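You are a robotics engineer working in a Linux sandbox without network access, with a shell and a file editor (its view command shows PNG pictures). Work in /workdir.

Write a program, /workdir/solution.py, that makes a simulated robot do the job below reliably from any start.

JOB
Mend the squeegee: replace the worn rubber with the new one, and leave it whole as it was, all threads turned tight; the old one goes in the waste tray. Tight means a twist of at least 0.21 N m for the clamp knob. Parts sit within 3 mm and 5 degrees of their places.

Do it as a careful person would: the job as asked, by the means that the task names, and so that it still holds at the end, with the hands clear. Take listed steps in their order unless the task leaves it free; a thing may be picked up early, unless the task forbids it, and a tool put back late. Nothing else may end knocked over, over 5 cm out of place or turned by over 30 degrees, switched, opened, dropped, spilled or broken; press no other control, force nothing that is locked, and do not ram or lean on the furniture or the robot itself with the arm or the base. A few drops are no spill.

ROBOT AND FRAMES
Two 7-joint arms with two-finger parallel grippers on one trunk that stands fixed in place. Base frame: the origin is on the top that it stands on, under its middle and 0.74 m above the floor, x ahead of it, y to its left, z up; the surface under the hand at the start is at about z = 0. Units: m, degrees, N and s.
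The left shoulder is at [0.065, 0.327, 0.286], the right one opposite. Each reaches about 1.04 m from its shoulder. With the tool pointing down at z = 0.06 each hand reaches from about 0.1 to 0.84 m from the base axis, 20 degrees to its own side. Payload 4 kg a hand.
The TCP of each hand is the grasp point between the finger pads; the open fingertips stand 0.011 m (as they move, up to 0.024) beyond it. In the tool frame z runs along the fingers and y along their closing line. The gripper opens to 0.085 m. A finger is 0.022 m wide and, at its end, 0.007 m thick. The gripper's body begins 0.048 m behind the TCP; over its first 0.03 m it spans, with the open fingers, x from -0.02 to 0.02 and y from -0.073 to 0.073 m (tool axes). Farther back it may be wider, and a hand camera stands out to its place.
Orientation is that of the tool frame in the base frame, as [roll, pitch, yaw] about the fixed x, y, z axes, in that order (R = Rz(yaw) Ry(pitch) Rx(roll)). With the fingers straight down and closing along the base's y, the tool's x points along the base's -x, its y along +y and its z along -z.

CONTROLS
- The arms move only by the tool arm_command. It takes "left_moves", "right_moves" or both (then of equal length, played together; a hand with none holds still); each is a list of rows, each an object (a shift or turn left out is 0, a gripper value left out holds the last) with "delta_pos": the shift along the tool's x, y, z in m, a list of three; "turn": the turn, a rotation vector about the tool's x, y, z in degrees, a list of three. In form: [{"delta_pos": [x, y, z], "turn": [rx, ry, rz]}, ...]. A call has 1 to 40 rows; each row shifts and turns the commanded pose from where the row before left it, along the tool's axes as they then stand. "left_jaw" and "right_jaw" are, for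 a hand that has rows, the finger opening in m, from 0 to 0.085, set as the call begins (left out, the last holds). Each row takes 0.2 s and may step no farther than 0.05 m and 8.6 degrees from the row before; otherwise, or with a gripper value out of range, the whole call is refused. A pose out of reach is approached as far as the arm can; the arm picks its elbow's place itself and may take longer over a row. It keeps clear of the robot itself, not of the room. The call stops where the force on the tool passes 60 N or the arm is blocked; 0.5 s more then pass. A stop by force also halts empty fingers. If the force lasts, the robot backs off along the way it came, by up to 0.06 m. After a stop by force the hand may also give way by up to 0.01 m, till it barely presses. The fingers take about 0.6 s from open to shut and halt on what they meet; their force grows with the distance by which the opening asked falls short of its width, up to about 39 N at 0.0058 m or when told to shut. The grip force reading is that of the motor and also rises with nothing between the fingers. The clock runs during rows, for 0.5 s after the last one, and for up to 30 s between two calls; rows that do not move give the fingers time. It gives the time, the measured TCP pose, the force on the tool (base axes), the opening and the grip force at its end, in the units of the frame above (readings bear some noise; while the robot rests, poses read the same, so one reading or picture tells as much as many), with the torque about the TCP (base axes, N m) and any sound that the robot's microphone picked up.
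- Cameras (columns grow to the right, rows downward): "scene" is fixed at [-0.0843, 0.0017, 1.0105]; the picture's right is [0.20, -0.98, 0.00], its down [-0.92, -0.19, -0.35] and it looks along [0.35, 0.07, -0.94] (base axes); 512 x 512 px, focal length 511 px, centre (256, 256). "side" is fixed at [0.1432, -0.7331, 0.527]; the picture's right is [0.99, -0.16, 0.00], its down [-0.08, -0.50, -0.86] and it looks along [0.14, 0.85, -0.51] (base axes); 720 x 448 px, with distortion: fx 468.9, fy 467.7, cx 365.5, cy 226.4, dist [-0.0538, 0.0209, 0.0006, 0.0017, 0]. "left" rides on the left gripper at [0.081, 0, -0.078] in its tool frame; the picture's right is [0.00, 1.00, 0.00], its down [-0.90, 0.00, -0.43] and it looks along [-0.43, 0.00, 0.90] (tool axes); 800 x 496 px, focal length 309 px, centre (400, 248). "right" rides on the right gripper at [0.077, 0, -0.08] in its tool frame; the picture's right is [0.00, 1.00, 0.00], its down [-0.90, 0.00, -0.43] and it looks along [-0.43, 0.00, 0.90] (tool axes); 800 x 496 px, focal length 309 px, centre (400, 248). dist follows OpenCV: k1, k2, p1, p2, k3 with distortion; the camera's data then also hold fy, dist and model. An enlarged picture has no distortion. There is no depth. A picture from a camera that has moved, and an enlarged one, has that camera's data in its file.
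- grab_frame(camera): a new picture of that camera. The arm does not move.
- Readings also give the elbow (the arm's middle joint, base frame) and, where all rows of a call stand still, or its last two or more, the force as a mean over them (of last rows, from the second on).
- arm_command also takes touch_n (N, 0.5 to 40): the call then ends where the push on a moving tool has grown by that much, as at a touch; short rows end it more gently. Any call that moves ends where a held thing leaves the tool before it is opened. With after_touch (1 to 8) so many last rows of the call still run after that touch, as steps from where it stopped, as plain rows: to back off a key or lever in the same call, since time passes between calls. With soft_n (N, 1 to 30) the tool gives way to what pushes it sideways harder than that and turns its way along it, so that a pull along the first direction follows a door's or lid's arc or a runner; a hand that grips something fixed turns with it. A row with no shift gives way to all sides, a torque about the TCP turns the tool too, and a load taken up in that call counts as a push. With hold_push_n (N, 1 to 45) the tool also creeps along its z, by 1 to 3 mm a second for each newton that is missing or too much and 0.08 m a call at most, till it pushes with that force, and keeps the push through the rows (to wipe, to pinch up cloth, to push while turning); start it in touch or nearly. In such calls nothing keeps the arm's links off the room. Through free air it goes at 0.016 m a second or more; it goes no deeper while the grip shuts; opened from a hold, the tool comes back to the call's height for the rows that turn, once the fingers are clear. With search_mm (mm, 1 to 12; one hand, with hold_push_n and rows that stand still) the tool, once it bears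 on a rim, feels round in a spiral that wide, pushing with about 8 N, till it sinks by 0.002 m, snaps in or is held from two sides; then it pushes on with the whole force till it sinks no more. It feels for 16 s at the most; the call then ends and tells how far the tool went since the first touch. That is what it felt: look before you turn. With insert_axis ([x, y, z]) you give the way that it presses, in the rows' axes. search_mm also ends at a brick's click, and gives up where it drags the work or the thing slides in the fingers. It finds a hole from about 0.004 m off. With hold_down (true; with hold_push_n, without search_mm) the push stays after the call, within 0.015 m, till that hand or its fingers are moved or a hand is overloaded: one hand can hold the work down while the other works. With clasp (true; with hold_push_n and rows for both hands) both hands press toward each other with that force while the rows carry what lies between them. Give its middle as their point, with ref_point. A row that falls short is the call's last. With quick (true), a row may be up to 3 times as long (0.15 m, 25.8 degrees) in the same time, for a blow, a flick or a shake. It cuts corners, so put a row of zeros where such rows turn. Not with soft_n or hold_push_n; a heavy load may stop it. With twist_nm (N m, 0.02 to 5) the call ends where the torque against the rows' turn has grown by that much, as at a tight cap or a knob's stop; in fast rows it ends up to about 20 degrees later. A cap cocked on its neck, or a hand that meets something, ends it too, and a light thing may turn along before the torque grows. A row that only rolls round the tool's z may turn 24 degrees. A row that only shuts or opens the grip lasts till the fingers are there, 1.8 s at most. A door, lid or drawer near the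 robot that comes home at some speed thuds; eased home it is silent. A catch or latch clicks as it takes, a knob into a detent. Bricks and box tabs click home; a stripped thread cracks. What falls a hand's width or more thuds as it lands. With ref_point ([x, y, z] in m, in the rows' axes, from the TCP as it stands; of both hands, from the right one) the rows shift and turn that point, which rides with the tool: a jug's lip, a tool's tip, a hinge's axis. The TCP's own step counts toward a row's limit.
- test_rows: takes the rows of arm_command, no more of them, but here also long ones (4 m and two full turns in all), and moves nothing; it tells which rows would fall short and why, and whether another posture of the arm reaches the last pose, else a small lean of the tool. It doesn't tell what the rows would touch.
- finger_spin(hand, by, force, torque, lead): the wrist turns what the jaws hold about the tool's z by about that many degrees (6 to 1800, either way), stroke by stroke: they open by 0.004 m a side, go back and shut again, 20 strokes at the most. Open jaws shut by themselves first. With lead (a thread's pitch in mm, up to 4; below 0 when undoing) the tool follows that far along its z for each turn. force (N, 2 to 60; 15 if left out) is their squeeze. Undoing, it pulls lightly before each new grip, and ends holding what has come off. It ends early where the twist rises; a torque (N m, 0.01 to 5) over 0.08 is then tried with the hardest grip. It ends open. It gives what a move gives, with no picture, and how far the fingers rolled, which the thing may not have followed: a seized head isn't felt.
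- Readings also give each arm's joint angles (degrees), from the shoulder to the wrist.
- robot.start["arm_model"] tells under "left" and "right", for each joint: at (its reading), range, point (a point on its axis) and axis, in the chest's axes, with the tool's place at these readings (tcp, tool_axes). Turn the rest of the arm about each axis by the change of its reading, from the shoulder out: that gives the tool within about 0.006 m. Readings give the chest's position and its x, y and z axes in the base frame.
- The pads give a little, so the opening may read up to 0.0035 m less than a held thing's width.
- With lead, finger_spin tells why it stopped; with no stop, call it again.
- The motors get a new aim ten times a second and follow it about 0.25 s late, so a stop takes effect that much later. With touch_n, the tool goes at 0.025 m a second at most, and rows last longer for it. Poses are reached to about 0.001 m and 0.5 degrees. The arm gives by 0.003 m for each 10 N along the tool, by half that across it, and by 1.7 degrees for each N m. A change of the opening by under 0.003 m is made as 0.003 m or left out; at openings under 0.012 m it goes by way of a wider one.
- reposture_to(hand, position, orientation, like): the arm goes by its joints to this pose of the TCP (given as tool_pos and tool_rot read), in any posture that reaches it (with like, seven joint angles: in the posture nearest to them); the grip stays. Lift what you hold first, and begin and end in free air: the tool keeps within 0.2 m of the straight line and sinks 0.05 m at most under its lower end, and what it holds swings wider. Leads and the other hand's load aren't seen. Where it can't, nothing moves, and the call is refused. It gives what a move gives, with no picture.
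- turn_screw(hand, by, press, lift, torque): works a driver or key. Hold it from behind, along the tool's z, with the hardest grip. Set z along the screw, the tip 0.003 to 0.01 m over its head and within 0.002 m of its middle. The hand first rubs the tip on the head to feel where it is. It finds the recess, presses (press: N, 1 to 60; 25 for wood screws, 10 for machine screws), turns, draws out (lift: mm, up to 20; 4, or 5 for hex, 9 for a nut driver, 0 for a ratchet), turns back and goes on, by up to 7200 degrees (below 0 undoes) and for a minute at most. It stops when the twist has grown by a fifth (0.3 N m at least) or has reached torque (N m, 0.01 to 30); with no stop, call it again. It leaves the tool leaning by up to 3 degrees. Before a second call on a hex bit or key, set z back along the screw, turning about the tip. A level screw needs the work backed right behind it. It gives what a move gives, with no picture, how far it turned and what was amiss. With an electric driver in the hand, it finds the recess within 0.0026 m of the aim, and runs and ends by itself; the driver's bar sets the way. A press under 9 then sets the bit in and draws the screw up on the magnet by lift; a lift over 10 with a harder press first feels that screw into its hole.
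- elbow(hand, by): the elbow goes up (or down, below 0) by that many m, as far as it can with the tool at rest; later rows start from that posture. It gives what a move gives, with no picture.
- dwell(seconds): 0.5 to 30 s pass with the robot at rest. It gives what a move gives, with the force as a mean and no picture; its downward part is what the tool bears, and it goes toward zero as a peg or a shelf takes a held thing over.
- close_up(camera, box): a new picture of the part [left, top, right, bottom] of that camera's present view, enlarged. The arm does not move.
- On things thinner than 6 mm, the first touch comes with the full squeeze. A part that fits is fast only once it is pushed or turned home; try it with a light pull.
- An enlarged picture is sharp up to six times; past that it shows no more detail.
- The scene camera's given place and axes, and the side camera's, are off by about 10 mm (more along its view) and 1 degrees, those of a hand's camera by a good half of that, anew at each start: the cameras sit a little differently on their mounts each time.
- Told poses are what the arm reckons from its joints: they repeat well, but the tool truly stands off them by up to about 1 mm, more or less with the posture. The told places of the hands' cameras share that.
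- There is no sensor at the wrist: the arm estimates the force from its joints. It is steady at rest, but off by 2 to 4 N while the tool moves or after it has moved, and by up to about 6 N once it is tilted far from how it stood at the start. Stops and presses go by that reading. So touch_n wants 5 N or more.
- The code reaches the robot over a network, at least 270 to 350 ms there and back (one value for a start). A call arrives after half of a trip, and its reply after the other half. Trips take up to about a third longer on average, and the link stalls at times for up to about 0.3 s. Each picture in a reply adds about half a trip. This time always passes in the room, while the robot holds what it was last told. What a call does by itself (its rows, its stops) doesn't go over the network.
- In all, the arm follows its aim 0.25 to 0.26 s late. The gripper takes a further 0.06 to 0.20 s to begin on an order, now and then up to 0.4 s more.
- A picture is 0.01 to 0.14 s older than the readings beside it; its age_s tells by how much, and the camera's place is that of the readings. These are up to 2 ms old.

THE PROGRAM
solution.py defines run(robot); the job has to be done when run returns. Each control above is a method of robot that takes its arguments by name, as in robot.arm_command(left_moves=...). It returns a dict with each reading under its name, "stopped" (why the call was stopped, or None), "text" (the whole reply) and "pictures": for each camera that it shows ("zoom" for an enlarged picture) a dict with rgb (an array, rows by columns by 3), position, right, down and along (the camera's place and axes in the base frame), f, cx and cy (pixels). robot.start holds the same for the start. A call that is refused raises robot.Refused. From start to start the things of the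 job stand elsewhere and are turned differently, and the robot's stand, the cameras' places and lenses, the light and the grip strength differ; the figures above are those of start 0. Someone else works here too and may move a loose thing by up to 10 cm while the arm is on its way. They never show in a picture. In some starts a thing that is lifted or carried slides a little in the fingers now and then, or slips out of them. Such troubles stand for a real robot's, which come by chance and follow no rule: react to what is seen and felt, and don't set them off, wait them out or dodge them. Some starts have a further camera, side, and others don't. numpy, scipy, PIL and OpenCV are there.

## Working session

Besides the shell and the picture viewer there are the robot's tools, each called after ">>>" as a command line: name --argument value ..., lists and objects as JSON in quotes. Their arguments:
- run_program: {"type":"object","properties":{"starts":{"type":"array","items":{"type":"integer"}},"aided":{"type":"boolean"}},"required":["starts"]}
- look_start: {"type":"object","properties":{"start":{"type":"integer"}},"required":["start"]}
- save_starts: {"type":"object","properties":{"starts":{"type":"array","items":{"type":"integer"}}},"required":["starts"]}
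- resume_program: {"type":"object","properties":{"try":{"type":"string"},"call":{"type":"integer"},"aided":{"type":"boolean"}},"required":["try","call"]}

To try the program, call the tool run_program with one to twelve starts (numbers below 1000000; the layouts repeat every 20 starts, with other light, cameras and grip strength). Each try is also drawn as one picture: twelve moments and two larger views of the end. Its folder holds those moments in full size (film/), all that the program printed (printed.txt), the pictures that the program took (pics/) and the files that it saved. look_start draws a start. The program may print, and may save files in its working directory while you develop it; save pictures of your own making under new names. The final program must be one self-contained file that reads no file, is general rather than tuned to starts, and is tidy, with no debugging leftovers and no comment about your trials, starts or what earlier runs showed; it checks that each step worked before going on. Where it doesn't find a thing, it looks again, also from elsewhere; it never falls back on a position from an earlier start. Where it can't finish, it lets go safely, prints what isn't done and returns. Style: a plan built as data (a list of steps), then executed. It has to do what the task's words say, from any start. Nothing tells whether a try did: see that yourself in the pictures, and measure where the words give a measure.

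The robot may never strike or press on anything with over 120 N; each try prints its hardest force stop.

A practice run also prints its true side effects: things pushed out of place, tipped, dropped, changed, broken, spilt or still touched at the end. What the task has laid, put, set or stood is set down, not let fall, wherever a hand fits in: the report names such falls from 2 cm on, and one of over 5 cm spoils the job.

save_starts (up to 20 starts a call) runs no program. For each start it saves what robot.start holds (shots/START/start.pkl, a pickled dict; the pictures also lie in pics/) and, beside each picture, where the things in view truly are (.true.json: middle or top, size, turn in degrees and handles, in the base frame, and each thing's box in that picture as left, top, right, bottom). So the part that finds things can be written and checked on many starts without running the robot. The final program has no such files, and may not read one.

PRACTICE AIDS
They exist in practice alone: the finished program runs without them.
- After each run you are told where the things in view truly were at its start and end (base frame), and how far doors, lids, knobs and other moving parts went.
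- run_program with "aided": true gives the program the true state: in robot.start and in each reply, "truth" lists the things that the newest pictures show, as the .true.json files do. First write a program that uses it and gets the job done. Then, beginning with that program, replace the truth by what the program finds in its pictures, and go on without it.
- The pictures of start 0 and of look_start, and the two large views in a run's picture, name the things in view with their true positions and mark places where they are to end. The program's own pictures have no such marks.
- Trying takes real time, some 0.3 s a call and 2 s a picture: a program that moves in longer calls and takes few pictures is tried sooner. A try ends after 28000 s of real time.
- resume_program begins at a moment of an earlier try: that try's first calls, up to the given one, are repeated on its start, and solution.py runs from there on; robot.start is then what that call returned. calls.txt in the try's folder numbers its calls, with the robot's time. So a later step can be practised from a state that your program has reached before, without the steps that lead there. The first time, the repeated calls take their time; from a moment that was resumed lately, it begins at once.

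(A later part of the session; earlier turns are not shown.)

```bash
cd /workdir; cat src/d_job.py
```

```text
# ------------------------------------------------------------------------------------ handling

HOVER, LOOK_Z, CLEARANCE = 0.055, 0.18, 0.01
NUDGES = 0.0015 * np.array([(0, 0), (0, 0), (1, 0), (-1, 0), (0, 1), (0, -1)])

# A way to hold a part: the tool's tilt as it takes it and as it puts it down, and how far off its middle.
Hold = namedtuple("Hold", "cost tilt last_tilt aside")
Transfer = namedtuple("Transfer", "cost hand hold take put goal")


class Part:
    """A loose slab: where it was last seen and, while it is held, where it sits in the tool.

    It is askew unless it is known to lie flat, with its top at one of its usual levels.
    """

    def __init__(self, shape, grip=None, seats=()):
        self.name, self.shape, self.grip, self.seats = shape.name, shape, grip, seats
        self.place = self.in_tool = None
        self.askew = False
        self.body = np.array(list(product(np.linspace(-0.5, 0.5, int(shape.length / 0.012) + 2) * shape.length,
                                          np.linspace(-0.5, 0.5, 5) * shape.width, (0, -shape.thickness))))

    def levels(self):
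        return self.shape.thickness, *self.seats

    def level_of(self, place):
        """The usual level at which it lies flat if it is at this place, or None."""
        level = min(self.levels(), key=lambda level: abs(level - place.p[2]))
        highest = place.points(self.body)[:, 2].max()
        return level if level - 0.006 < place.p[2] and highest < level + 0.0035 + self.shape.fray / 2 else None

    def boxes(self):
        points = self.place.points(self.body)
        top = Place(at(points.mean(axis=0), points[:, 2].max()), self.place.yaw)
        block = [Box(top.backed(BLOCK.thickness), BLOCK.length, BLOCK.width)] if self.shape is BAR else []
        return [Box(top, self.shape.length, self.shape.width)] + block

    def holds(self, on_bench):
        """The ways to hold it. Away from the fixture, a rubber may also be taken towards one end."""
        asides = (self.grip.aside, -0.035, -0.07) if on_bench and self.shape is not BAR else (self.grip.aside,)
        return [Hold(tilt / 9 + 2 * rank, tilt, tilt, aside) for tilt in (0, 10, 20, 28, 35) for rank, aside in enumerate(asides)]

    def yaws(self, place, hold):
        return wrap(place.yaw, 180) + np.arange(-360, 361, 180)

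    def grasp(self, place, yaw, hold):
        """The tool's pose that takes it at a place."""
        place, lean = place.headed(yaw), np.radians(hold.tilt)
        rise = fingertip(self.grip.width) * np.cos(lean) + 0.011 * np.sin(lean) - self.grip.depth
        return place._replace(p=place.point(-hold.aside, 0, rise), pitch=place.pitch + hold.tilt)

    def tips(self, opening):
        """The outer corners of the fingertips, in the tool's frame."""
        half = opening / 2 + 0.007
        return np.array(list(product((-0.011, 0.011), (-half, half), (-fingertip(self.grip.width),))))

    def aim(self, pose, goal):
        """The tool's pose, near this one, that brings it to a goal as it sits in the fingers."""
        return goal.headed(pose.yaw + self.in_tool.yaw).carrying(self.in_tool.inverse())

    def is_in(self, hand):
        return abs(hand.opening - self.grip.width) < 0.005

    def lies_at(self, goal):
        turn = wrap(self.place.yaw - goal.yaw, 360 if self.shape is BAR else 180)
        return not self.askew and np.linalg.norm(self.place.p - goal.p) < 0.003 and abs(turn) < 3


class Knob(Part):
    """A clamp knob. If it has tumbled, its pitch tells how far: 90 is on its side and 180 on its head."""

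    def __init__(self, name, stud_x):
        super().__init__(KNOB, KNOB_GRIP)
        self.name, self.stud_x = name, stud_x
        self.wound = THREAD_ANGLE

    def top_on_stud(self):
        return np.interp(self.wound, (0, THREAD_ANGLE), (KNOB_LOOSE_TOP, KNOB_TOP))

    def wind(self, angle):
        self.wound = np.clip(self.wound + angle, 0, THREAD_ANGLE)
        self.place = Place(at(self.place.p, self.top_on_stud()), 0.0)

    def levels(self):
        return KNOB.thickness, self.top_on_stud()

    def holds(self, on_bench):
        """A tumbled knob is rolled over on its way, by a quarter turn at most."""
        if not self.place.pitch:
            return [Hold(tilt / 6, tilt, tilt, 0.0) for tilt in ((0, 20, 35) if on_bench else (0,))]
        roll = min(self.place.pitch, 90)
        tilts = [(tilt, min(tilt + roll, 65)) for tilt in (-25, -15, -5)]
        return [Hold((roll - high + low) / 7 - low / 15, *pair, 0.0) for low, high in tilts for pair in ((low, high), (high, low))]

    def yaws(self, place, hold):
        if place.pitch % 180:
            return wrap(place.yaw + 180 * (hold.last_tilt > hold.tilt)) + np.arange(-360, 361, 360)
        return np.arange(-400, 401, 20)

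    def grasp(self, place, yaw, hold):
        yaw = place.headed(yaw).yaw if place.pitch % 180 else yaw
        beyond = 0.003 if hold.tilt else self.grip.depth - KNOB_HEAD / 2
        return Place(place.point(0, 0, -KNOB_HEAD / 2), yaw, hold.tilt).backed(fingertip(self.grip.width) - beyond)

    def aim(self, pose, goal):
        return pose.shifted(goal.point(0, 0, -KNOB_HEAD / 2) - pose.carrying(self.in_tool).point(0, 0, -KNOB_HEAD / 2))

    def lies_at(self, goal):
        return not self.askew and np.linalg.norm(self.place.p - goal.p) < 0.0045


class Bench:
    """Two hands and what they know of the things on the bench: finding, reaching and carrying."""

    def __init__(self, robot):
        self.robot = robot
        self.both = [Hand(robot, "right"), Hand(robot, "left")]
        self.hands, self.hand, self.held = [], None, None
        self.chosen, self.setbacks = None, []
        self.holder = self.rest = self.scene = None
        self.scene_error = np.zeros(3)
        self.knobs = [Knob("first knob", -STUD_X), Knob("second knob", STUD_X)]
        self.bar = Part(BAR, BAR_GRIP, [BAR_TOP])
        self.worn = Part(WORN_RUBBER, RUBBER_GRIP, [SLOT_TOP, TRAY_FLOOR + WORN_RUBBER.thickness])
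        self.new = Part(NEW_RUBBER, RUBBER_GRIP, [SLOT_TOP, REST.thickness + NEW_RUBBER.thickness])
        self.tray = Part(TRAY)

    def on_holder(self, x, y, z):
        return Place(self.holder.point(x, y, z), self.holder.yaw)

    def on_stud(self, knob, z=None):
        return self.on_holder(knob.stud_x, STUD_Y, z or knob.top_on_stud())

    def boxes(self, but):
        """All that stands on the bench but for one part."""
        boxes = [Box(self.on_holder(x, y, top), *size) for x, y, top, *size in FIXTURE_BOXES] + [self.rest, STAND]
        return boxes + [box for part in (*self.knobs, self.bar, self.worn, self.new, self.tray)
                        if part is not but for box in part.boxes()]

    def on_fixture(self, place):
        return Box(self.on_holder(0, FIXTURE_Y, 0), FIXTURE.length, FIXTURE.width).gap(place.p) == 0

    # Choosing

    def retire(self):
        """Take the working hand out of the way."""
        if self.hand:
            self.hand.retire(self.hand.side * 75)
        self.hand = None

    def use(self, hand):
        if hand is not self.hand:
            self.retire()
        self.hand = hand

    def effort(self, transfer):
        """What a transfer costs, with a change of hands and with its likeness to those that went wrong."""
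        likeness = sum(max(1 - transfer.take.angle_to(other.take) / 70, 0) for other in self.setbacks
                       if other.hand is transfer.hand and apart(other.take.p, transfer.take.p) < 0.025)
        return transfer.cost + 1.5 * (transfer.hand is not self.hand) + 2 * likeness

    def choose(self, transfers, sweeps=(0, 0)):
        """Take up the easiest transfer whose poses its arm confirms; a sweep is a stroke at one of them."""
        ranked = sorted((t for t in transfers if np.isfinite(t.cost)), key=self.effort)
        for hand in dict.fromkeys(t.hand for t in ranked):
            self.use(hand)
            options = [t for t in ranked if t.hand is hand]
            while options:
                take, put = options[0].take, options[0].put
                taking = [take.backed(HOVER), take, take.turned(sweeps[0])]
                putting = [taking[-1].raised(TRAVEL_Z), put.raised(TRAVEL_Z), put, put.turned(sweeps[1]), put.backed(HOVER)]
                if hand.can_reach(*taking, *putting):
                    self.chosen = options[0]
                    return self.chosen
                bad = put if hand.can_reach(*taking) else take
                options = [t for t in options if t.take is not bad and t.put is not bad]
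        if not self.held:
            self.retire()
        raise OutOfReach("no hand reaches there")

    def intrusion(self, pose):
        """How far the hand reaches in behind the fixture, towards the leaflet that stands there."""
        x, y, z = self.holder.local(pose.points(GRIPPER)).T
        return np.max(y[(np.abs(x) < 0.2) & (z < 0.28)] - 0.085, initial=0)

    def crowding(self, part, pose, boxes):
        """How near a grasp comes to other things."""
        if headroom(pose.points(GRIPPER), boxes, 0.008).min() < 0.004:
            return np.inf
        cramped = headroom(pose.points(part.tips(part.grip.opening)), boxes, 0.003).min() < 0
        return (self.intrusion(pose) / 0.01) ** 2 + 6 * cramped

    def stances(self, hand, part, place, hold, sweep=0):
        """The grasps of a part at a place, as (cost, pose)."""
        found, boxes = [], self.boxes(part)
        for yaw in part.yaws(place, hold):
            pose = part.grasp(place, yaw, hold)
            poses = [pose.turned(angle) for angle in {0, sweep / 2, sweep}]
            strain = max(hand.strain(each) for each in poses + [pose.shifted(0.1 * UP)])
            if np.isfinite(strain):
                found.append((strain + max(self.crowding(part, each, boxes) for each in poses), pose))
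        return found

    def plan_transfer(self, part, goals, sweeps=(0, 0)):
        """Choose the hand, the grasp and one of the goals, given as (cost, place)."""
        transfers = []
        on_bench = not any(self.on_fixture(place) for place in [part.place] + [goal for _, goal in goals])
        for hand, hold in product(self.hands, part.holds(on_bench)):
            takes = self.stances(hand, part, part.place, hold, sweeps[0])
            for goal_cost, goal in goals if takes else ():
                puts = self.stances(hand, part, goal, hold._replace(tilt=hold.last_tilt), sweeps[1])
                for (first, take), (second, put) in product(takes, puts):
                    turn = put.yaw - take.yaw - sweeps[0]
                    if part.shape is not BAR or abs(wrap(turn - goal.yaw + part.place.yaw)) < 90:
                        way = hold.cost + abs(turn) / 60 + abs(take.yaw - hand.pose.yaw) / 400
                        transfers.append(Transfer(goal_cost + first + second + way, hand, hold, take, put, goal))
        return self.choose(transfers, sweeps)

    def free_spots(self, part):
        """Clear places on the bench before and beside the fixture, as (cost, place), the best first."""
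        taken, feet = self.boxes(part), [at(hand.shoulder, 0) for hand in self.both]
        # The bench is known to lie between the things that stand on it, and behind them under the leaflet.
        corners = np.vstack([box.corners for box in taken if box is not STAND])
        ground = ConvexHull(np.vstack([corners, corners + 0.1 * self.holder.axes[:, 1], *feet])[:, :2]).equations
        taken += [Box(Place(foot, 0), 0.14, 0.14) for foot in feet]
        if part.shape is KNOB and self.on_fixture(self.bar.place):
            # Leave the bar its spot and the rubbers their ways.
            taken += [Box(spot, BAR.length, BAR.width) for _, spot in self.free_spots(self.bar)[:1]]
            slot = self.holder.point(0, SLOT_Y)
            taken += [Box(Place((slot + end) / 2, heading(end - slot)), apart(slot, end), NEW_RUBBER.width)
                      for end in (self.tray.place.p, self.new.place.p)]

        centres = lattice(self.on_holder(0, -0.15, 0), 0.42, 0.19, 0.01).reshape(-1, 3)
        points = centres[:, None] + Place(np.zeros(3), self.holder.yaw).points(part.body[::2])
        room = np.min([box.gap(points).min(axis=1) for box in taken], axis=0)
        colours = np.log(self.scene.sample(points + self.scene_error) + 4)
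        colours -= np.median(colours[room > 0], axis=(0, 1))
        clutter = ((np.ptp(colours, axis=-1) > 0.25) | (np.abs(colours[..., 1]) > 0.6)).mean(axis=1)
        elbow_room = np.min([np.linalg.norm(centres - foot, axis=1) for foot in [*feet, np.zeros(3)]], axis=0)
        costs = (np.linalg.norm(centres - self.holder.p, axis=1) / 0.15 + np.linalg.norm(centres - part.place.p, axis=1) / 0.15
                 + 3 * clutter + (np.maximum(0.04 - room, 0) / 0.02) ** 2 + (np.maximum(0.17 - elbow_room, 0) / 0.03) ** 2)
        costs[(centres[:, :2] @ ground[:, :2].T + ground[:, 2]).max(axis=1) > 0] = np.inf
        costs[room < (0.022 if part.shape is KNOB else 0.012)] = np.inf

        spots = []
        while np.isfinite(costs.min()) and len(spots) < 5:
            best = centres[costs.argmin()]
            spots.append((costs.min(), Place(at(best, part.shape.thickness), self.holder.yaw)))
            costs[np.linalg.norm(centres - best, axis=1) < 0.045] = np.inf
        return spots

    # Finding

    def look_at_scene(self):
        self.scene = View(self.robot.grab_frame(camera="scene")["pictures"]["scene"])
        return self.scene

    def stations(self, point, z):
        """Bring a hand over a point, facing one way after another, and yield it each time."""
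        for hand in sorted(self.hands, key=lambda hand: hand is not self.hand):
            poses = [Place(at(point, z), self.holder.yaw + turn) for turn in range(-450, 451, 90)]
            for pose in sorted(poses, key=lambda pose: abs(pose.yaw - hand.pose.yaw)):
                if hand.strain(pose) < 5 and self.intrusion(pose) < 0.01:
                    self.use(hand)
                    if hand.can_reach(pose):
                        hand.travel(pose, 0.085)
                        yield hand

    def wide_views(self, near):
        """Views from over a point, of the whole scene and from before the fixture."""
        yield from (hand.look() for hand in islice(self.stations(near, 0.22), 3))
        self.retire()
        yield self.look_at_scene()
        yield from (hand.look() for hand in self.stations(self.holder.point(0, -0.1), 0.22))

    def leads(self, part, view, last, reach):
        """The rough places near its last one at which a wide view may show a part, the likeliest first."""
        if part.shape is KNOB:
            near = at(last.p, KNOB.thickness)
            kinds = find_rings(view, near, min(reach, 0.16)), find_lumps([view], near, reach, [KNOB.thickness])
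            found = [Place(top, 0.0) for tops in kinds for top in sorted(tops, key=lambda top: apart(top, near))]
            found = [place for place in found if not self.is_other_knob(part, view, place.p)]
            raised = [Place(view.relevel(place.p, KNOB_TOP), 0.0) for place in found]
            found = [high if self.on_fixture(high) else low for low, high in zip(found, raised)]
        else:
            found = sorted((place.headed(last.yaw) for place in rough_slabs(view, part.shape, last.p[2])),
                           key=lambda place: apart(place.p, last.p))
        return [place.shifted(-self.scene_error * (view is self.scene)) for place in found if apart(place.p, last.p) < reach]

    def spot(self, part, view, reach):
        """Note a part's rough place if a wide view shows it; returns whether it does."""
        for lead in self.leads(part, view, part.place, reach):
            part.place, part.askew = lead, True
            return True
        return False

    def search(self, part, reach=0.25):
        """Find a part, looking from one place after another and then closely at whatever may be it."""
        last, followed = part.place, []
        for view in self.wide_views(last.p):
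            for lead in self.leads(part, view, last, reach):
                if all(apart(lead.p, other.p) > 0.02 for other in followed):
                    followed.append(lead)
                    part.place, part.askew = lead, True
                    if any(self.sight(part) for _ in islice(self.stations(lead.p, 0.12 if part.shape is KNOB else LOOK_Z), 3)):
                        return
                    part.place = last
        raise Trouble(f"the {part.name} was not found")

    def is_other_knob(self, knob, view, point):
        """Whether a point lies in the line of sight to the other knob."""
        return any(apart(view.relevel(other.place.p, point[2]), point) < 0.018 for other in self.knobs if other is not knob)

    def side_view(self, *around):
        """A second view from a little to one side, away from the back of the fixture."""
        pose = self.hand.pose
        aside = np.copysign(0.05, -pose.axes[:, 1] @ self.holder.axes[:, 1]) * at(pose.axes[:, 1], 0)
        self.hand.move(pose.shifted(aside + 0.01 * UP), rests=2)
        view = self.hand.look(*around)
        self.hand.move(pose)
        return view

    def sight_knob(self, knob):
        """One view confirms a knob's place; if it has changed, a second one tells how it lies."""
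        last = knob.place
        view = self.hand.look(last.p, 0.06)
        if knob.askew or not any(apart(ring, last.p) < 0.002 for ring in find_rings(view, last.p, 0.003)):
            found = find_knobs([view, self.side_view(last.p, 0.06)], last.p, 0.045)
            found = [place for place in found if not self.is_other_knob(knob, view, place.p)]
            if not found:
                return False
            knob.place = min(found, key=lambda place: apart(place.p, last.p))
            head = knob.place.point(0, 0, -KNOB_HEAD / 2)
            if apart(head, self.on_stud(knob).p) < 0.005:
                knob.place = Place(head, 0.0).backed(KNOB_HEAD / 2)
        knob.askew = True
        for level in knob.levels():
            if not knob.place.pitch and abs(knob.place.p[2] - level) < 0.0035:
                for ring in find_rings(view, view.relevel(knob.place.p, level), 0.003)[:1]:
                    knob.place, knob.askew = Place(ring, 0.0), False
        return True

    def sight_slab(self, part):
        """One view will do for a slab that lies flat; if it seems not to, a second one decides."""
        view = self.hand.look()
        place = find_slab(view, part.shape, part.place)
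        if place is None:
            return self.spot(part, view, 0.15)
        if part.level_of(place) is None:
            place = fit_slab([view, self.side_view()], part.shape, place, FREE) or place
        level = part.level_of(place)
        part.place, part.askew = Place(view.relevel(place.p, level), place.yaw) if level else place, not level
        if part.shape is BAR:
            part.place = bar_heading(view, part.place)
        return True

    def sight(self, part):
        """Note the exact place of a part under the hand; returns whether it was seen."""
        return self.sight_knob(part) if part.shape is KNOB else self.sight_slab(part)

    def locate(self, part):
        """Bring a part's place up to date; it is a trouble if it lies far from where it was."""
        last, seen = part.place, self.sight(part)
        if not seen:
            self.search(part)
        if not seen or apart(part.place.p, last.p) > 0.035 or abs(part.place.slope - last.slope) > 35:
            raise Trouble(f"the {part.name} does not lie as expected")

    def measure_holder(self, yaw):
        """Bring the squeegee's frame up to date, from the tips of its bare studs."""
        hand, tips = self.hand, []
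        for knob in self.knobs:
            guess = self.on_stud(knob, STUD_TOP).p
            # One viewpoint serves for both, but a dull tip shows better from straight above.
            for point in (self.holder.point(0, STUD_Y) + 0.045 * unit(yaw), guess + 0.07 * unit(yaw), guess):
                pose = Place(at(point, LOOK_Z), yaw)
                if hand.can_reach(pose):
                    hand.travel(pose, 0.085)
                    tip = find_stud(hand.look(guess, 0.012), guess)
                    if tip is not None:
                        tips.append(tip)
                        break
        if len(tips) == 2 and abs(apart(*tips) - 2 * STUD_X) < 0.0015:
            self.holder = holder_from(tips)

    # Taking, carrying and putting down

    def approach(self, part, transfer):
        """Open the fingers round a part, going by what the hand sees on its way."""
        hand, pose = self.hand, transfer.take
        for _ in range(4):
            hand.travel(pose.backed(HOVER), part.grip.opening)
            self.locate(part)
            last, pose = pose, part.grasp(part.place, pose.yaw, transfer.hold)
            if pose.near(last, 0.006, 5):
                break
        if part.askew:
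            # Its height is less sure, so feel for what it lies on. The fingers lengthen as they shut.
            growth = fingertip(part.grip.width) - fingertip(part.grip.opening)
            hand.move(pose.backed(0.04))
            hand.lower(pose.backed(-0.003 - growth), 8, 0.004)
            hand.move(hand.pose.backed(0.001 + growth))
        else:
            hand.move(pose.backed(0.02), rests=2)
            if hand.lower(pose, 12, 0.005) > 0.003:
                raise Trouble(f"the fingers met something over the {part.name}")

    def seize(self, part):
        self.hand.set_jaw(0.0)
        if not part.is_in(self.hand):
            part.askew = True
            raise Trouble(f"the fingers missed the {part.name}")
        part.in_tool = self.hand.pose.inverse().carrying(part.place)
        if part.shape is not KNOB:
            part.in_tool = part.in_tool._replace(roll=0.0)
        self.held = part
        self.see_in_hand(part, hanging=False)

    def see_in_hand(self, part, hanging=True):
        """Measure anew where a held part sits in the fingers, in which it may have slid."""
        hand = self.hand
        if not part.is_in(hand):
            raise Trouble(f"the {part.name} has slipped out")
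        last, place = hand.pose.carrying(part.in_tool), None
        if part.shape is not KNOB:
            squeezed = part.shape if part.shape is BAR else part.shape._replace(width=hand.opening - 0.0005)
            place = fit_slab([hand.look()], squeezed, last, HELD)
        elif abs(hand.pose.pitch) < 3 and last.slope < 10:
            view = hand.look(last.p, 0.025)
            for ring in find_rings(view, last.p, 0.012)[:1]:
                # One view can't tell a knob that has sunk from one that is nearer the camera.
                eye, x = hand.pose.local(view.eye)[0], hand.pose.local(ring)[0]
                stretch = max((part.in_tool.p[0] - eye) / (x - eye), 1) if hanging else 1
                place = last._replace(p=view.eye + (ring - view.eye) * stretch)
        if place and np.linalg.norm(place.p - last.p) < 0.02:
            part.in_tool = hand.pose.inverse().carrying(place)

    def carry(self, part, put):
        """Lift a held part and take it over to a pose, low over what lies on the way."""
        hand, boxes = self.hand, self.boxes(part)
        way = [hand.pose] + hand.pose.way_to(put, 0.015, 6)
        load = np.vstack([part.in_tool.points(part.body), part.tips(part.grip.width + 0.006), GRIPPER])
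        heights = np.array([pose.p[2] + CLEARANCE - headroom(pose.points(load), boxes, 0.01).min() for pose in way])
        heights = np.minimum(np.maximum.accumulate(heights), np.maximum.accumulate(heights[::-1])[::-1])
        steps = np.arange(len(way))
        heights = (heights - 0.012 * np.abs(steps - steps[:, None])).max(axis=1)
        way = [pose._replace(p=at(pose.p, z)) for pose, z in zip(way, heights)]
        hand.move(way[0], step=0.008)
        hand.move(*way[1:], step=0.03)

    def set_down(self, part, put, goal):
        """Lower a held part till it bears; returns how far over its goal that was."""
        self.see_in_hand(part)
        pose = part.aim(put, goal)
        self.hand.settle(pose.raised(max(self.hand.pose.p[2], pose.p[2] + 0.005)))
        return self.hand.lower(pose.shifted(-0.004 * UP), 5, 0.002) - 0.004

    def insert(self, part, put, goal):
        """Set a held part into a seat that it only just fits, feeling round for it if it bears early."""
        hand, height = self.hand, self.hand.pose.p[2]
        for x, y in NUDGES:
            if self.set_down(part, put, goal._replace(p=goal.point(x, y))) > 0.002:
                hand.play([STILL] * 3, hold_push_n=8, search_mm=3)
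            if hand.pose.carrying(part.in_tool).p[2] < goal.p[2] + 0.0025:
                return
            hand.move(hand.pose.raised(height), step=0.006)
        raise Trouble(f"the {part.name} did not go into its seat")

    def release(self, part, goal):
        """Open the fingers, draw back and see where the part lies."""
        place = self.hand.pose.carrying(part.in_tool)
        part.place, part.askew = Place(at(place.p, goal.p[2]), place.yaw), False
        self.hand.set_jaw(part.grip.opening)
        self.held = None
        self.hand.move(self.hand.pose.backed(HOVER), step=0.02)
        self.locate(part)

    def lay(self, part, put, goal):
        """Carry a held part to a goal and leave it there."""
        self.carry(part, part.aim(put, goal))
        if self.set_down(part, put, goal) > 0.012:
            raise Trouble(f"something is in the way of the {part.name}")
        self.release(part, goal)

    def put_aside(self, part):
        """Lay a held part on a free spot, in whatever grasp it is held."""
        hand, pose = self.hand, self.hand.pose
        part.place = pose.carrying(part.in_tool)
        puts = [(cost, part.aim(pose, spot), spot) for cost, spot in self.free_spots(part)]
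        transfer = self.choose([Transfer(cost + hand.strain(put), hand, None, pose, put, spot) for cost, put, spot in puts])
        self.lay(part, transfer.put, transfer.goal)

    def let_go(self):
        """After a trouble: set down what is held, open the fingers, rise and see what has become of it."""
        self.setbacks += [self.chosen] if self.chosen else []
        self.chosen = None
        if self.held and self.held.is_in(self.hand):
            try:
                self.put_aside(self.held)
            except Trouble:
                if self.held and self.held.is_in(self.hand):
                    self.hand.lower(self.hand.pose._replace(p=at(self.hand.pose.p, 0.02)), 5, 0.003)
        hand, part, self.held = self.hand, self.held, None
        if part:
            place = hand.pose.carrying(part.in_tool)
            part.place, part.askew = Place(at(place.p, part.shape.thickness), place.yaw), True
        if hand and not hand.perched:
            hand.set_jaw(part.grip.opening if part else min(hand.opening + 0.016, 0.085))
            hand.move(hand.pose.raised(TRAVEL_Z), step=0.02)
        if part and not self.sight(part):
            self.search(part)
```

```bash
cd /workdir; cat src/e_steps.py
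```

```text
# --------------------------------------------------------------------------------------- the job


class Mending(Bench):
    """The steps of the job. Each one checks its result, and may be begun again after a trouble."""

    def find_squeegee(self):
        for hand in self.both:
            hand.move(hand.pose.raised(PERCH_Z))
            attempt(self, hand.straighten)
        self.holder = find_fixture(self.look_at_scene())
        if self.holder is None:
            for hand in self.both:
                hand.retire(hand.side * min(hand.side * hand.bearing(hand.pose.p) + 25, 75))
            raise Trouble("the squeegee was not found")
        self.hands = [hand for hand in self.both if self.holder.local(hand.shoulder)[1] < 0.1] or self.both
        for hand in self.both:
            hand.retire(hand.side * 75 if hand in self.hands else 0)
        self.holder = find_fixture(self.look_at_scene()) or self.holder

    def calibrate(self):
        """Find how each hand's camera sits on its mount, by looking at the knobs from several sides."""
        rough, first_seen = self.holder, None
        for hand in sorted(self.hands, key=lambda hand: apart(hand.shoulder, rough.p)):
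            self.use(hand)
            yaws = rough.yaw + np.arange(-540, 541, 180)
            first = min(yaws, key=lambda yaw: abs(yaw - hand.bearing(rough.p) - hand.side * 90))
            sightings = []
            for turn, z, aside in ((0, 0.2, -0.03), (0, 0.11, 0), (90, 0.16, -0.03), (180, 0.11, -0.02), (180, 0.2, 0)):
                pose = Place(self.holder.point(0, aside, z), first + hand.side * turn)
                if not hand.can_reach(pose):
                    continue
                hand.travel(pose)
                knobs = [self.on_stud(knob).p for knob in self.knobs]
                view = hand.look(knobs, 0.045)
                rings = [find_rings(view, knob, 0.045) for knob in knobs]
                sightings += [(view, index, view.pixel(found[0])) for index, found in enumerate(rings) if found]
                if all(rings) and len(sightings) == 2:
                    self.holder = holder_from([found[0] for found in rings])
            if len(sightings) < 6:
                raise Trouble(f"the {hand.name} hand did not see the knobs")
            correction, knobs, miss = solve_mount(sightings, knobs)
            if miss > 0.001 or abs(apart(*knobs) - 2 * STUD_X) > 0.002:
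                raise Trouble(f"the views of the {hand.name} hand do not agree")
            # Each arm reckons its place a little differently; the first one sets the frame for both.
            self.holder = first_seen = first_seen or holder_from(knobs)
            hand.correction, hand.offset = correction, hand.offset + holder_from(knobs).p - self.holder.p

        self.scene_error = (find_fixture(self.scene) or rough).p - self.holder.p
        for knob in self.knobs:
            knob.place = self.on_stud(knob)
        self.bar.place = self.on_holder(0, BAR_Y, BAR_TOP)
        self.worn.place = self.on_holder(0, SLOT_Y, SLOT_TOP)

    def find_supplies(self):
        for part in (self.new, self.tray):
            part.place = self.on_holder(0, -0.1, part.levels()[-1])
            if not self.spot(part, self.scene, 0.6):
                self.search(part, 0.6)
        self.rest = Box(self.new.place.backed(-NEW_RUBBER.thickness), REST.length, REST.width)

    def take_off(self, knob):
        """Undo a knob and lay it aside."""
        if knob.place.pitch or apart(knob.place.p, self.on_stud(knob).p) > 0.004:
            knob.wound = 0
            return self.clear_away(knob)
        transfer = self.plan_transfer(knob, self.free_spots(knob), (STROKE, 0))
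        hand = transfer.hand
        self.approach(knob, transfer)
        while knob.wound > 0 and not knob.askew:
            hand.stroke(STROKE)
            knob.wind(-STROKE)
        # The last strokes pull at the knob, for which it is taken deeper.
        hand.move(hand.pose.backed(-0.004))
        for _ in range(2 * THREAD_ANGLE // STROKE):
            reply = self.robot.finger_spin(hand=hand.name, by=-STROKE, force=30, torque=0.6, lead=-1000 * THREAD_PITCH)
            stopped = hand.read(reply)
            if stopped:
                break
            hand.roll(transfer.take.yaw - hand.pose.yaw, KNOB_GRIP.opening - 0.004)
        if "come off" not in str(stopped) or not knob.is_in(hand):
            raise Trouble(f"the {knob.name} did not come off")
        knob.wound = 0
        knob.place = Place(hand.pose.point(0, 0, KNOB_GRIP.depth - fingertip(KNOB_GRIP.width)), 0.0)
        self.seize(knob)
        self.lay_aside(knob, transfer)

    def clear_away(self, part):
        """Take a part up and lay it on a free spot."""
        transfer = self.plan_transfer(part, self.free_spots(part))
        self.approach(part, transfer)
        self.seize(part)
        self.lay_aside(part, transfer)

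    def plan_move(self, part, goal, sweeps=(0, 0)):
        """Plan to take a part to a goal; if no hand can do that in one go, first lay it on a free spot."""
        try:
            return self.plan_transfer(part, [(0, goal)], sweeps)
        except OutOfReach:
            self.clear_away(part)
            return self.plan_transfer(part, [(0, goal)], sweeps)

    def lay_aside(self, part, transfer):
        self.lay(part, transfer.put, transfer.goal)
        if part.askew:
            raise Trouble(f"the {part.name} does not lie flat on the bench")

    def worn_is_in_tray(self):
        return self.worn.place.p[2] < 0.022 and self.tray.boxes()[0].gap(self.worn.boxes()[0].corners).max() < 0.003

    def throw_out_worn(self):
        """Lay the worn rubber in the waste tray."""
        level = TRAY_FLOOR + WORN_RUBBER.thickness
        transfer = self.plan_move(self.worn, self.tray.place.backed(level - TRAY.thickness))
        self.hand.travel(transfer.put.raised(LOOK_Z), 0.085)
        self.locate(self.tray)
        if self.worn_is_in_tray():
            return
        self.approach(self.worn, transfer)
        self.seize(self.worn)
        self.lay(self.worn, transfer.put, self.tray.place.backed(level - TRAY.thickness))
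        self.hand.move(self.hand.pose.raised(LOOK_Z), jaw=0.085)
        self.locate(self.tray)
        if not self.worn_is_in_tray():
            raise Trouble("the worn rubber does not lie in the tray")

    def seat(self, part, y, top):
        """Put the new rubber or the bar in its place on the holder."""
        if part.lies_at(self.on_holder(0, y, top)):
            return
        transfer = self.plan_move(part, self.on_holder(0, y, top))
        if part is self.bar and not self.on_fixture(part.place):
            self.measure_holder(transfer.put.yaw)
        goal, planned = self.on_holder(0, y, top), part.place
        self.approach(part, transfer)
        if part.shape is BAR and abs(wrap(part.place.yaw - planned.yaw)) > 90:
            raise Trouble("the clamp bar lies the other way round")
        self.seize(part)
        self.carry(part, part.aim(transfer.put, goal))
        self.insert(part, transfer.put, goal)
        self.release(part, goal)
        if not part.lies_at(goal):
            raise Trouble(f"the {part.name} does not lie in its seat")

    def put_on(self, knob):
        """Set a knob on its stud, down to the start of the thread."""
        if knob.lies_at(self.on_stud(knob)):
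            return
        if knob.askew or self.on_fixture(knob.place):
            self.take_off(knob)
        goal, end = self.on_stud(knob), self.on_stud(knob, STUD_TOP - 0.001).p
        transfer = self.plan_move(knob, goal, (0, -STROKE))
        hand = transfer.hand
        hand.travel(transfer.put.backed(HOVER), KNOB_GRIP.opening)
        seen = find_stud_over_bar(hand.look(end, 0.012), end)
        if seen is not None:
            goal = goal._replace(p=at(seen, KNOB_LOOSE_TOP))
        self.approach(knob, transfer)
        self.seize(knob)
        self.carry(knob, knob.aim(transfer.put, goal))
        if self.set_down(knob, transfer.put, goal) > 0.003:
            hand.play([STILL] * 3, hold_push_n=8, search_mm=3)
            if np.linalg.norm(hand.pose.carrying(knob.in_tool).p - goal.p) > 0.0045:
                raise Trouble(f"the {knob.name} did not go onto its stud")
        self.release(knob, goal)
        if not knob.lies_at(self.on_stud(knob)):
            raise Trouble(f"the {knob.name} does not sit on its stud")

    def turn_tight(self, knob):
        """Run a knob down its thread in quick strokes, then tighten it in small, measured turns."""
        self.put_on(knob)
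        transfer = self.plan_transfer(knob, [(0, knob.place)], (-STROKE, 0))
        hand = transfer.hand
        self.approach(knob, transfer)
        if knob.askew:
            raise Trouble(f"the {knob.name} has not followed its thread")
        while knob.wound < THREAD_ANGLE - STROKE:
            hand.idle_twists.append(hand.stroke(-STROKE))
            knob.wind(STROKE)
        self.tighten(knob)
        hand.set_jaw(KNOB_GRIP.opening)
        hand.move(hand.pose.backed(HOVER), step=0.02)
        self.locate(knob)
        if not knob.lies_at(self.on_stud(knob, KNOB_TOP)):
            raise Trouble(f"the {knob.name} has not come down on the bar")

    def tighten(self, knob):
        """Turn till the twist, averaged over several readings, has risen well over what counts as tight."""
        hand = self.hand
        idle, best = np.median(hand.idle_twists), 0.0
        angles, twists = [-60.0] * 8 + [0.0], [idle] * 9
        knob.wind(STROKE)
        for stroke in range(1, 7):
            hand.set_jaw(0.0)
            while angles[-1] < stroke * STROKE:
                # The reading drifts, so it is also compared with that of a little earlier.
                base = max(idle, np.mean([twist for angle, twist in zip(angles, twists) if -70 <= angle - angles[-1] <= -30] or idle))
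                best = max(best, np.mean(twists[-8:]) - base)
                if best > 1.5 * TIGHT_NM or np.mean(twists[-8:]) - idle > 2.3 * TIGHT_NM:
                    return
                angle = 6.0 if np.mean(twists[-3:]) - base < 0.5 * TIGHT_NM else 1.5
                hand.roll(-angle, rise=-THREAD_PITCH * angle / 360)
                angles.append(angles[-1] + angle)
                twists.append(hand.twist)
            if stroke > 1 and best > 1.3 * TIGHT_NM:
                return
            hand.roll(STROKE, KNOB_GRIP.opening - 0.004)
        raise Trouble(f"the {knob.name} does not get tight")


Step = namedtuple("Step", "aim action arguments", defaults=((),))
ATTEMPTS = 12


def make_plan(job):
    first, second = job.knobs
    return [
        Step("find the squeegee", job.find_squeegee),
        Step("calibrate the hands' cameras", job.calibrate),
        Step("find the new rubber and the waste tray", job.find_supplies),
        Step("take off the first knob", job.take_off, [first]),
        Step("take off the second knob", job.take_off, [second]),
        Step("lift off the clamp bar", job.clear_away, [job.bar]),
        Step("lay the worn rubber in the waste tray", job.throw_out_worn),
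        Step("lay the new rubber in the holder", job.seat, [job.new, SLOT_Y, SLOT_TOP]),
        Step("put the clamp bar back", job.seat, [job.bar, BAR_Y, BAR_TOP]),
        Step("put the first knob on", job.put_on, [first]),
        Step("turn the first knob tight", job.turn_tight, [first]),
        Step("put the second knob on", job.put_on, [second]),
        Step("turn the second knob tight", job.turn_tight, [second]),
        Step("take the hands clear", job.retire),
    ]


def attempt(job, action, *arguments):
    """Whether an action went through."""
    try:
        action(*arguments)
        return True
    except (Trouble, job.robot.Refused) as trouble:
        print(f"   {trouble}")
        return False


def perform(job, step):
    """Carry out a step, beginning it again after each trouble."""
    for _ in range(ATTEMPTS):
        if attempt(job, step.action, *step.arguments):
            return True
        attempt(job, job.let_go)
    return False


def run(robot):
    job = Mending(robot)
    plan = make_plan(job)
    for index, step in enumerate(plan):
        print(f"{index + 1}. {step.aim}")
        if not perform(job, step):
            attempt(job, job.retire)
            print("Not done: " + "; ".join(rest.aim for rest in plan[index:]))
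            return
    print("The squeegee is mended.")
```

```bash
cd /workdir; cat dev/harness.py; echo ------; cat dev/t6.py; echo ------; cat dev/tools.py; echo -----; cat dev/test_drop.py; ls dev runs
```

```text
# ==== DEV HARNESS ====
import time as _time, pickle as _pickle, traceback as _tb, builtins as _b, io as _io, zlib as _zlib, base64 as _b64
np.set_printoptions(precision=1, suppress=True, linewidth=200)
_log = open('log.txt', 'w')
_S = dict(t=0, truth={}, n=0, step=0)
_RESUME = None
_TEST = None
def L(*a):
    _b.print(f"[{_S['t']:.0f} #{_S['n']}]", *a, file=_log, flush=True)
def print(*a):
    L('##', *a)
    if str(a[0]).startswith(('  ', 'Not', 'The')): _b.print(f"[{_S['t']:.0f} s, step {_S['step']}]", *a)
def _truth(part, place):
    name = 'clamp knob' if part.shape is KNOB else part.name
    ts = _S['truth'].get(name)
    return ts and min(ts, key=lambda t: apart(t['centre'], place.p))
def _err(part, place=None):
    place = place or part.place
    t = _truth(part, place)
    s = f"{part.name} at {place.p * 1e3} ypr {place.yaw:.1f} {place.pitch:.1f} {place.roll:.1f}" + ' ASKEW' * part.askew
    c = place.point(0, 0, {KNOB: -.0105, BAR: .0055, TRAY: -.015}.get(part.shape, -.005))
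    return s if not t else s + f" ERR {(c - t['centre']) * 1e3} {wrap(place.yaw - t['yaw'], 180):.1f} tilt {t.get('tilt')}"
class _Robot:
    def __init__(s, r): s.r, s.start, s.Refused = r, r.start, r.Refused
    def __getattr__(s, name):
        def call(**k):
            try: rep = getattr(s.r, name)(**k)
            except s.r.Refused as e:
                L('REFUSED', name, e); raise
            _S['rep'] = rep; _S['n'] += 1; _S['t'] = rep.get('t', _S['t']); _S['j'] = {h: [round(a) for a in rep.get(h + '_joint angles', [])] or _S.get('j', {}).get(h) for h in ('left', 'right')}
            if rep.get('truth'):
                for n in {t['name'] for t in rep['truth']}: _S['truth'][n] = [t for t in rep['truth'] if t['name'] == n and 'centre' in t]
            extra = ' | '.join(l for l in rep['text'].split('\n') if not l.startswith(('t:', 'left_', 'right_', 'chest', 'left joints', 'right joints')))
            extra = extra.replace("the force on the tool changed by as much as was asked; the commanded pose now lies on the row's line, as far along as the tool got", 'touch')
            if extra and name not in ('grab_frame', 'close_up') and 'every row is in reach' not in extra: L('  >', name, extra[:260])
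            return rep
        return call
def _wrap(cls, name, after):
    old = getattr(cls, name)
    def new(self, *a, **k):
        r = old(self, *a, **k)
        try: after(self, r, *a, **k)
        except Exception as e: L('log error', name, repr(e))
        return r
    setattr(cls, name, new)
def _save(hand, view, *a, **k):
    keep = dict(view.__dict__); keep['rgb'] = view.rgb.astype(np.uint8); keep['tool'] = (tuple(view.tool[0]), view.tool[1])
    _pickle.dump(dict(view=keep, truth=_S['truth'], around=a), open(f"w{_S['n']:04d}.pkl", 'wb'))
_holder = lambda s: (s.holder.p * 1e3, f'{s.holder.yaw:.2f}', [(t['centre'], t['yaw']) for t in _S['truth'].get('squeegee holder', [])])
_off = lambda h, pose: ((h.pose.p - pose.p) * 1e3, np.subtract(h.pose[1:], pose[1:]))
_wrap(Hand, 'look', _save)
_wrap(Hand, 'settle', lambda h, r, pose: L('  settle', *_off(h, pose)))
_wrap(Hand, 'lower', lambda h, r, pose, *a: L('  lower', *_off(h, pose), _S['j'][h.name]))
_wrap(Bench, 'sight', lambda s, r, part: L('  sight', _err(part) if r else part.name + ' NONE'))
_wrap(Bench, 'spot', lambda s, r, part, *a: L('  spot', _err(part) if r else part.name + ' NONE'))
_wrap(Bench, 'see_in_hand', lambda s, r, part, **k: L(f'  in hand w={s.hand.opening}', part.in_tool.p * 1e3, np.array(part.in_tool[1:]), _err(part, s.hand.pose.carrying(part.in_tool))))
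_wrap(Bench, 'choose', lambda s, r, *a: L(f'  choose {r.hand.name} cost {r.cost:.1f}', *[(np.round(p.p * 1e3).tolist(), *[round(float(v)) for v in p[1:]]) for p in (r.take, r.put)]))
_wrap(Bench, 'measure_holder', lambda s, r, *a: L('  holder', *_holder(s)))
_wrap(Mending, 'calibrate', lambda s, r: L('  cal', *_holder(s), [(h.name, h.correction * 1e3, h.offset * 1e3) for h in s.hands], s.scene_error * 1e3))
_wrap(Hand, 'retire', lambda h, r, b: L('  retired', h.name, _S['j'][h.name]))
_wrap(Hand, 'straighten', lambda h, r: L('  straightened', h.name, _S['j'][h.name]))
_old_stud2 = find_stud_over_bar
def find_stud_over_bar(view, near, *a):
    r = _old_stud2(view, near, *a); L('  stud', *([None] if r is None else (r * 1e3, (r - near) * 1e3))); return r
_old_stud = find_stud
def find_stud(view, near, *a):
    r = _old_stud(view, near, *a); L('  stud', *([None] if r is None else (r * 1e3, (r - near) * 1e3))); return r
_old_roll = Hand.roll
def _roll(h, angle, jaw=None, rise=0.0):
    _old_roll(h, angle, jaw, rise)
    if jaw is None or jaw == 0:
        ks = _S['truth'].get('clamp knob'); k = ks and min(ks, key=lambda t: apart(t['centre'], h.pose.p))
        _S.setdefault('rolls', []).append((round(angle, 1), h.twist, h.opening, k and k['yaw']))
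Hand.roll = _roll
def _rolls(s, r, *a):
    L('  rolls', ' '.join(f'{a:g}:{t:.2f}:{w * 1e3:.1f}:{y}' for a, t, w, y in _S.pop('rolls', [])))
_wrap(Mending, 'tighten', _rolls); _wrap(Mending, 'take_off', _rolls)
class _P(_pickle.Pickler):
    def persistent_id(s, o):
        if isinstance(o, _Robot): return ('robot',)
        if isinstance(o, (type, Slab, Grip)):
            for k, v in globals().items():
                if v is o and not k.startswith('_'): return ('g', k)
class _U(_pickle.Unpickler):
    def persistent_load(s, i): return _S['robot'] if i[0] == 'robot' else globals()[i[1]]
def _dump(job):
    f = _io.BytesIO(); rgb = job.scene and job.scene.rgb
    if job.scene: job.scene.rgb = rgb.astype(np.uint8)
    _P(f).dump((job, _S['step'], _S['n']))
    if job.scene: job.scene.rgb = rgb
    open(f"state{_S['n']:04d}.z", 'wb').write(_zlib.compress(f.getvalue()))
_old_attempt = attempt
def attempt(job, action, *arguments):
    if action.__name__ not in ('let_go', 'straighten'): _dump(job); L('  state', _S['step'], action.__name__)
    return _old_attempt(job, action, *arguments)
_old_perform = perform
def perform(job, step):
    _S['step'] += 1
    return _old_perform(job, step)
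_run = run
def run(robot):
    t0 = _time.time(); _S['robot'] = robot = _Robot(robot)
    try:
        if _RESUME:
            job, step, _S['n'] = _U(_io.BytesIO(_zlib.decompress(_b64.b64decode(_RESUME)))).load()
            job.scene.rgb = job.scene.rgb.astype(np.float32); _S['step'] = step - 1
            if _TEST: _TEST(job)
            else:
                for s in make_plan(job)[step - 1:]:
                    print(s.aim)
                    if not perform(job, s): print('Not done', s.aim); break
        elif _TEST: _TEST(Mending(robot))
        else: _run(robot)
    except Exception:
        L(_tb.format_exc()); _b.print(_tb.format_exc())
    _b.print('real', round(_time.time() - t0), 'robot', _S['t'])
------
from tools import *
import json, time, sys
exec(src())
np.set_printoptions(precision=2,suppress=True,linewidth=170)
class Mock:
    Refused=KeyError
    def __init__(s,d): s.start=d
    def grab_frame(s,camera): return s.start
Hand.can_reach=lambda s,*p:True
Bench.retire=lambda s:None
def setup(s):
    d=pickle.load(open(f'../shots/{s}/start.pkl','rb')); T={t['name']:t for f in glob.glob(f'../shots/{s}/pics/*.true.json') for t in json.load(open(f))['things']}
    j=Mending(Mock(d)); h=T['squeegee holder']; j.holder=Place(at(h['centre'],0),h['yaw']); j.look_at_scene(); j.scene_error=find_fixture(j.scene).p-j.holder.p
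    j.hands=[hand for hand in j.both if j.holder.local(hand.shoulder)[1]<0.1]
    for hand in j.both: hand.pose=hand.perch(hand.side*75)
    for k in j.knobs: k.place=j.on_stud(k)
    j.bar.place=j.on_holder(0,BAR_Y,BAR_TOP); j.worn.place=j.on_holder(0,SLOT_Y,SLOT_TOP)
    j.new.place=Place(at(T['new rubber']['centre'],.024),T['new rubber']['yaw']); j.rest=Box(j.new.place.backed(-.01),.17,.07); j.tray.place=Place(at(T['waste']['top'],.03),T['waste']['yaw'])
    j.out=[]
    def note(t,part):
        j.out.append(f"{t.hand.name[0]}{t.cost:.1f}({t.take.yaw:.0f}>{t.put.yaw:.0f}/{t.take.pitch:.0f}{'' if t.hold.aside>=0 else '@%.0f'%(t.hold.aside*1e3)})"); t.hand.pose=t.put; part.place=t.goal
    def clear_away(part): j.out.append('VIA'); note(j.plan_transfer(part,j.free_spots(part)),part)
    j.note=note; j.clear_away=clear_away
    return j,d
if __name__=='__main__':
  ims=[]
  for s in range(20):
    j,d=setup(s); note=j.note; im=d['pictures']['scene']['rgb'].copy(); t0=time.time()
    def draw(box,col): cv2.polylines(im,[j.scene.pixel(box.corners[[0,1,3,2]]+j.scene_error).astype(np.int32)],True,col,1)
    try:
        for part,sw in ((j.knobs[0],(120,0)),(j.knobs[1],(120,0)),(j.bar,(0,0))):
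            t=j.plan_transfer(part,j.free_spots(part),sw); note(t,part); part.wound=0; draw(part.boxes()[0],(255,255,0))
        note(j.plan_move(j.worn,j.tray.place.backed(-.016)),j.worn)
        for c,sp in j.free_spots(j.new)[:2]: draw(Box(sp,.2,.05),(0,255,255))
        note(j.plan_move(j.new,j.on_holder(0,SLOT_Y,SLOT_TOP)),j.new)
        note(j.plan_move(j.bar,j.on_holder(0,BAR_Y,BAR_TOP)),j.bar)
        for k in j.knobs:
            note(j.plan_move(k,j.on_stud(k),(0,-120)),k); note(j.plan_transfer(k,[(0,k.place)],(-120,0)),k)
    except Trouble as e: j.out.append(str(e))
    print(s,*j.out,round(time.time()-t0,1)); ims.append(im[60:])
  sheet(ims,5,0.75)
------
import pickle, glob, numpy as np, cv2
from PIL import Image
def load(run, pat):
    return [pickle.load(open(f,'rb')) for f in sorted(glob.glob(f'/workdir/runs/{run}/v*{pat}*.pkl'))]
def sheet(ims, cols, sc=1.0, out='/tmp/a.png'):
    ims=[cv2.resize(np.ascontiguousarray(i if i.ndim==3 else np.dstack([i]*3)),None,fx=sc,fy=sc,interpolation=cv2.INTER_AREA if sc<1 else cv2.INTER_CUBIC) for i in ims]
    h=max(i.shape[0] for i in ims); w=max(i.shape[1] for i in ims)
    M=np.zeros((h*((len(ims)+cols-1)//cols),w*cols,3),np.uint8)
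    for k,i in enumerate(ims): M[(k//cols)*h:(k//cols)*h+i.shape[0],(k%cols)*w:(k%cols)*w+i.shape[1]]=i
    Image.fromarray(M).save(out)
def src():
    return ''.join(open(f'/workdir/src/{f}.py').read() for f in ('a_parts','b_vision','c_motion','d_job','e_steps'))
def wload(run, n, View):
    d=pickle.load(open(f'/workdir/runs/{run}/w{n:04d}.pkl','rb')); v=View.__new__(View); v.__dict__.update(d['view']); v.rgb=v.rgb.astype(np.float32); v.truth=d['truth']; v.around=d['around']
    G=View.__init__.__globals__
    if len(v.tool)==3: v.tool=(G['Place'].of(v.tool[0],v.tool[1]@G['FLIP'],0),v.tool[2])
    else: v.tool=(G['Place'](*v.tool[0]),v.tool[1])
    return v
def wims(run, ns):
    return [pickle.load(open(f'/workdir/runs/{run}/w{n:04d}.pkl','rb'))['view']['rgb'] for n in ns]
-----

ATTEMPTS = 6
_D = dict(armed=False, rng=np.random.default_rng())
_old_carry = Bench.carry
def _carry(job, part, put):
    if not _D['armed']: return _old_carry(job, part, put)
    _D['armed'] = False
    hand, calls = job.hand, []
    def move(*poses, step=0.04, **k):
        calls.append(1)
        if len(calls) == 1: return Hand.move(hand, *poses, step=step, **k)
        rows = hand.rows(poses, step); k = int(_D['rng'].integers(0, max(len(rows) - 2, 1)))
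        if k: hand.play_through(rows[:k])
        L('DROP', part.name, k, len(rows), hand.pose.p * 1e3)
        try: hand.play(rows[k:k + 4], hand.opening + 0.008)
        except Trouble: pass
        hand.set_jaw(0.0)
        hand.opening = 0.0
        raise Trouble('TEST drop')
    hand.move = move
    try: _old_carry(job, part, put)
    finally: del hand.move
Bench.carry = _carry
def _go(job, action, *a, drop=True):
    _D['armed'] = drop
    L('STEP', action.__name__, getattr(a[0], 'name', '') if a else '')
    ok = perform(job, Step('', action, a))
    if not ok:
        print('Not done', action.__name__); job.retire(); raise SystemError('test failed')
def _TEST(job):
    k1, k2 = job.knobs
    for a in (job.find_squeegee, job.calibrate, job.find_supplies): _go(job, a, drop=False)
    _go(job, job.take_off, k1); _go(job, job.take_off, k2); _go(job, job.clear_away, job.bar)
    _go(job, job.throw_out_worn); _go(job, job.seat, job.new, SLOT_Y, SLOT_TOP); _go(job, job.seat, job.bar, BAR_Y, BAR_TOP)
    for _ in range(2):
        _go(job, job.clear_away, job.bar); _go(job, job.seat, job.bar, BAR_Y, BAR_TOP)
    for k in (k1, k2, k1):
        _go(job, job.put_on, k); _go(job, job.clear_away, k)
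    job.retire()
dev:
aided.py
baseline_v1.py
col.py
fix.pkl
harness.py
knobv.py
lib.py
mont.py
p1.py
p2.py
p3.py
p4.py
p5.py
p6.py
p7.py
src_v1
t1.py
t10.py
t11.py
t12.py
t13.py
t14.py
t15.py
t16.py
t17.py
t2.py
t3.py
t4.py
t5.py
t6.py
t7.py
t8.py
t9.py
test_drop.py
test_reach.py
tools.py
v0.py

runs:
002_start1
003_start1
004_start1
005_start1
006_start1
007_start1
008_start1
009_start0
009_start7
010_start0
010_start7
011_start0
011_start7
012_start0
012_start7
013_start14
013_start18
013_start3
013_start7
014_start11
014_start12
014_start14
014_start3
015_start14
015_start3
016_start14
017_start14
018_start14
019_start14
019_start3
019_start5
019_start9
020_start1
020_start2
020_start4
020_start6
021_start100
021_start101
021_start102
021_start104
021_start106
021_start107
021_start108
021_start110
021_start111
021_start112
021_start113
021_start115
022_start216
022_start217
022_start218
022_start219
022_start223
022_start225
022_start227
022_start229
022_start233
022_start234
023_start16
023_start216
024_start16
024_start3
```

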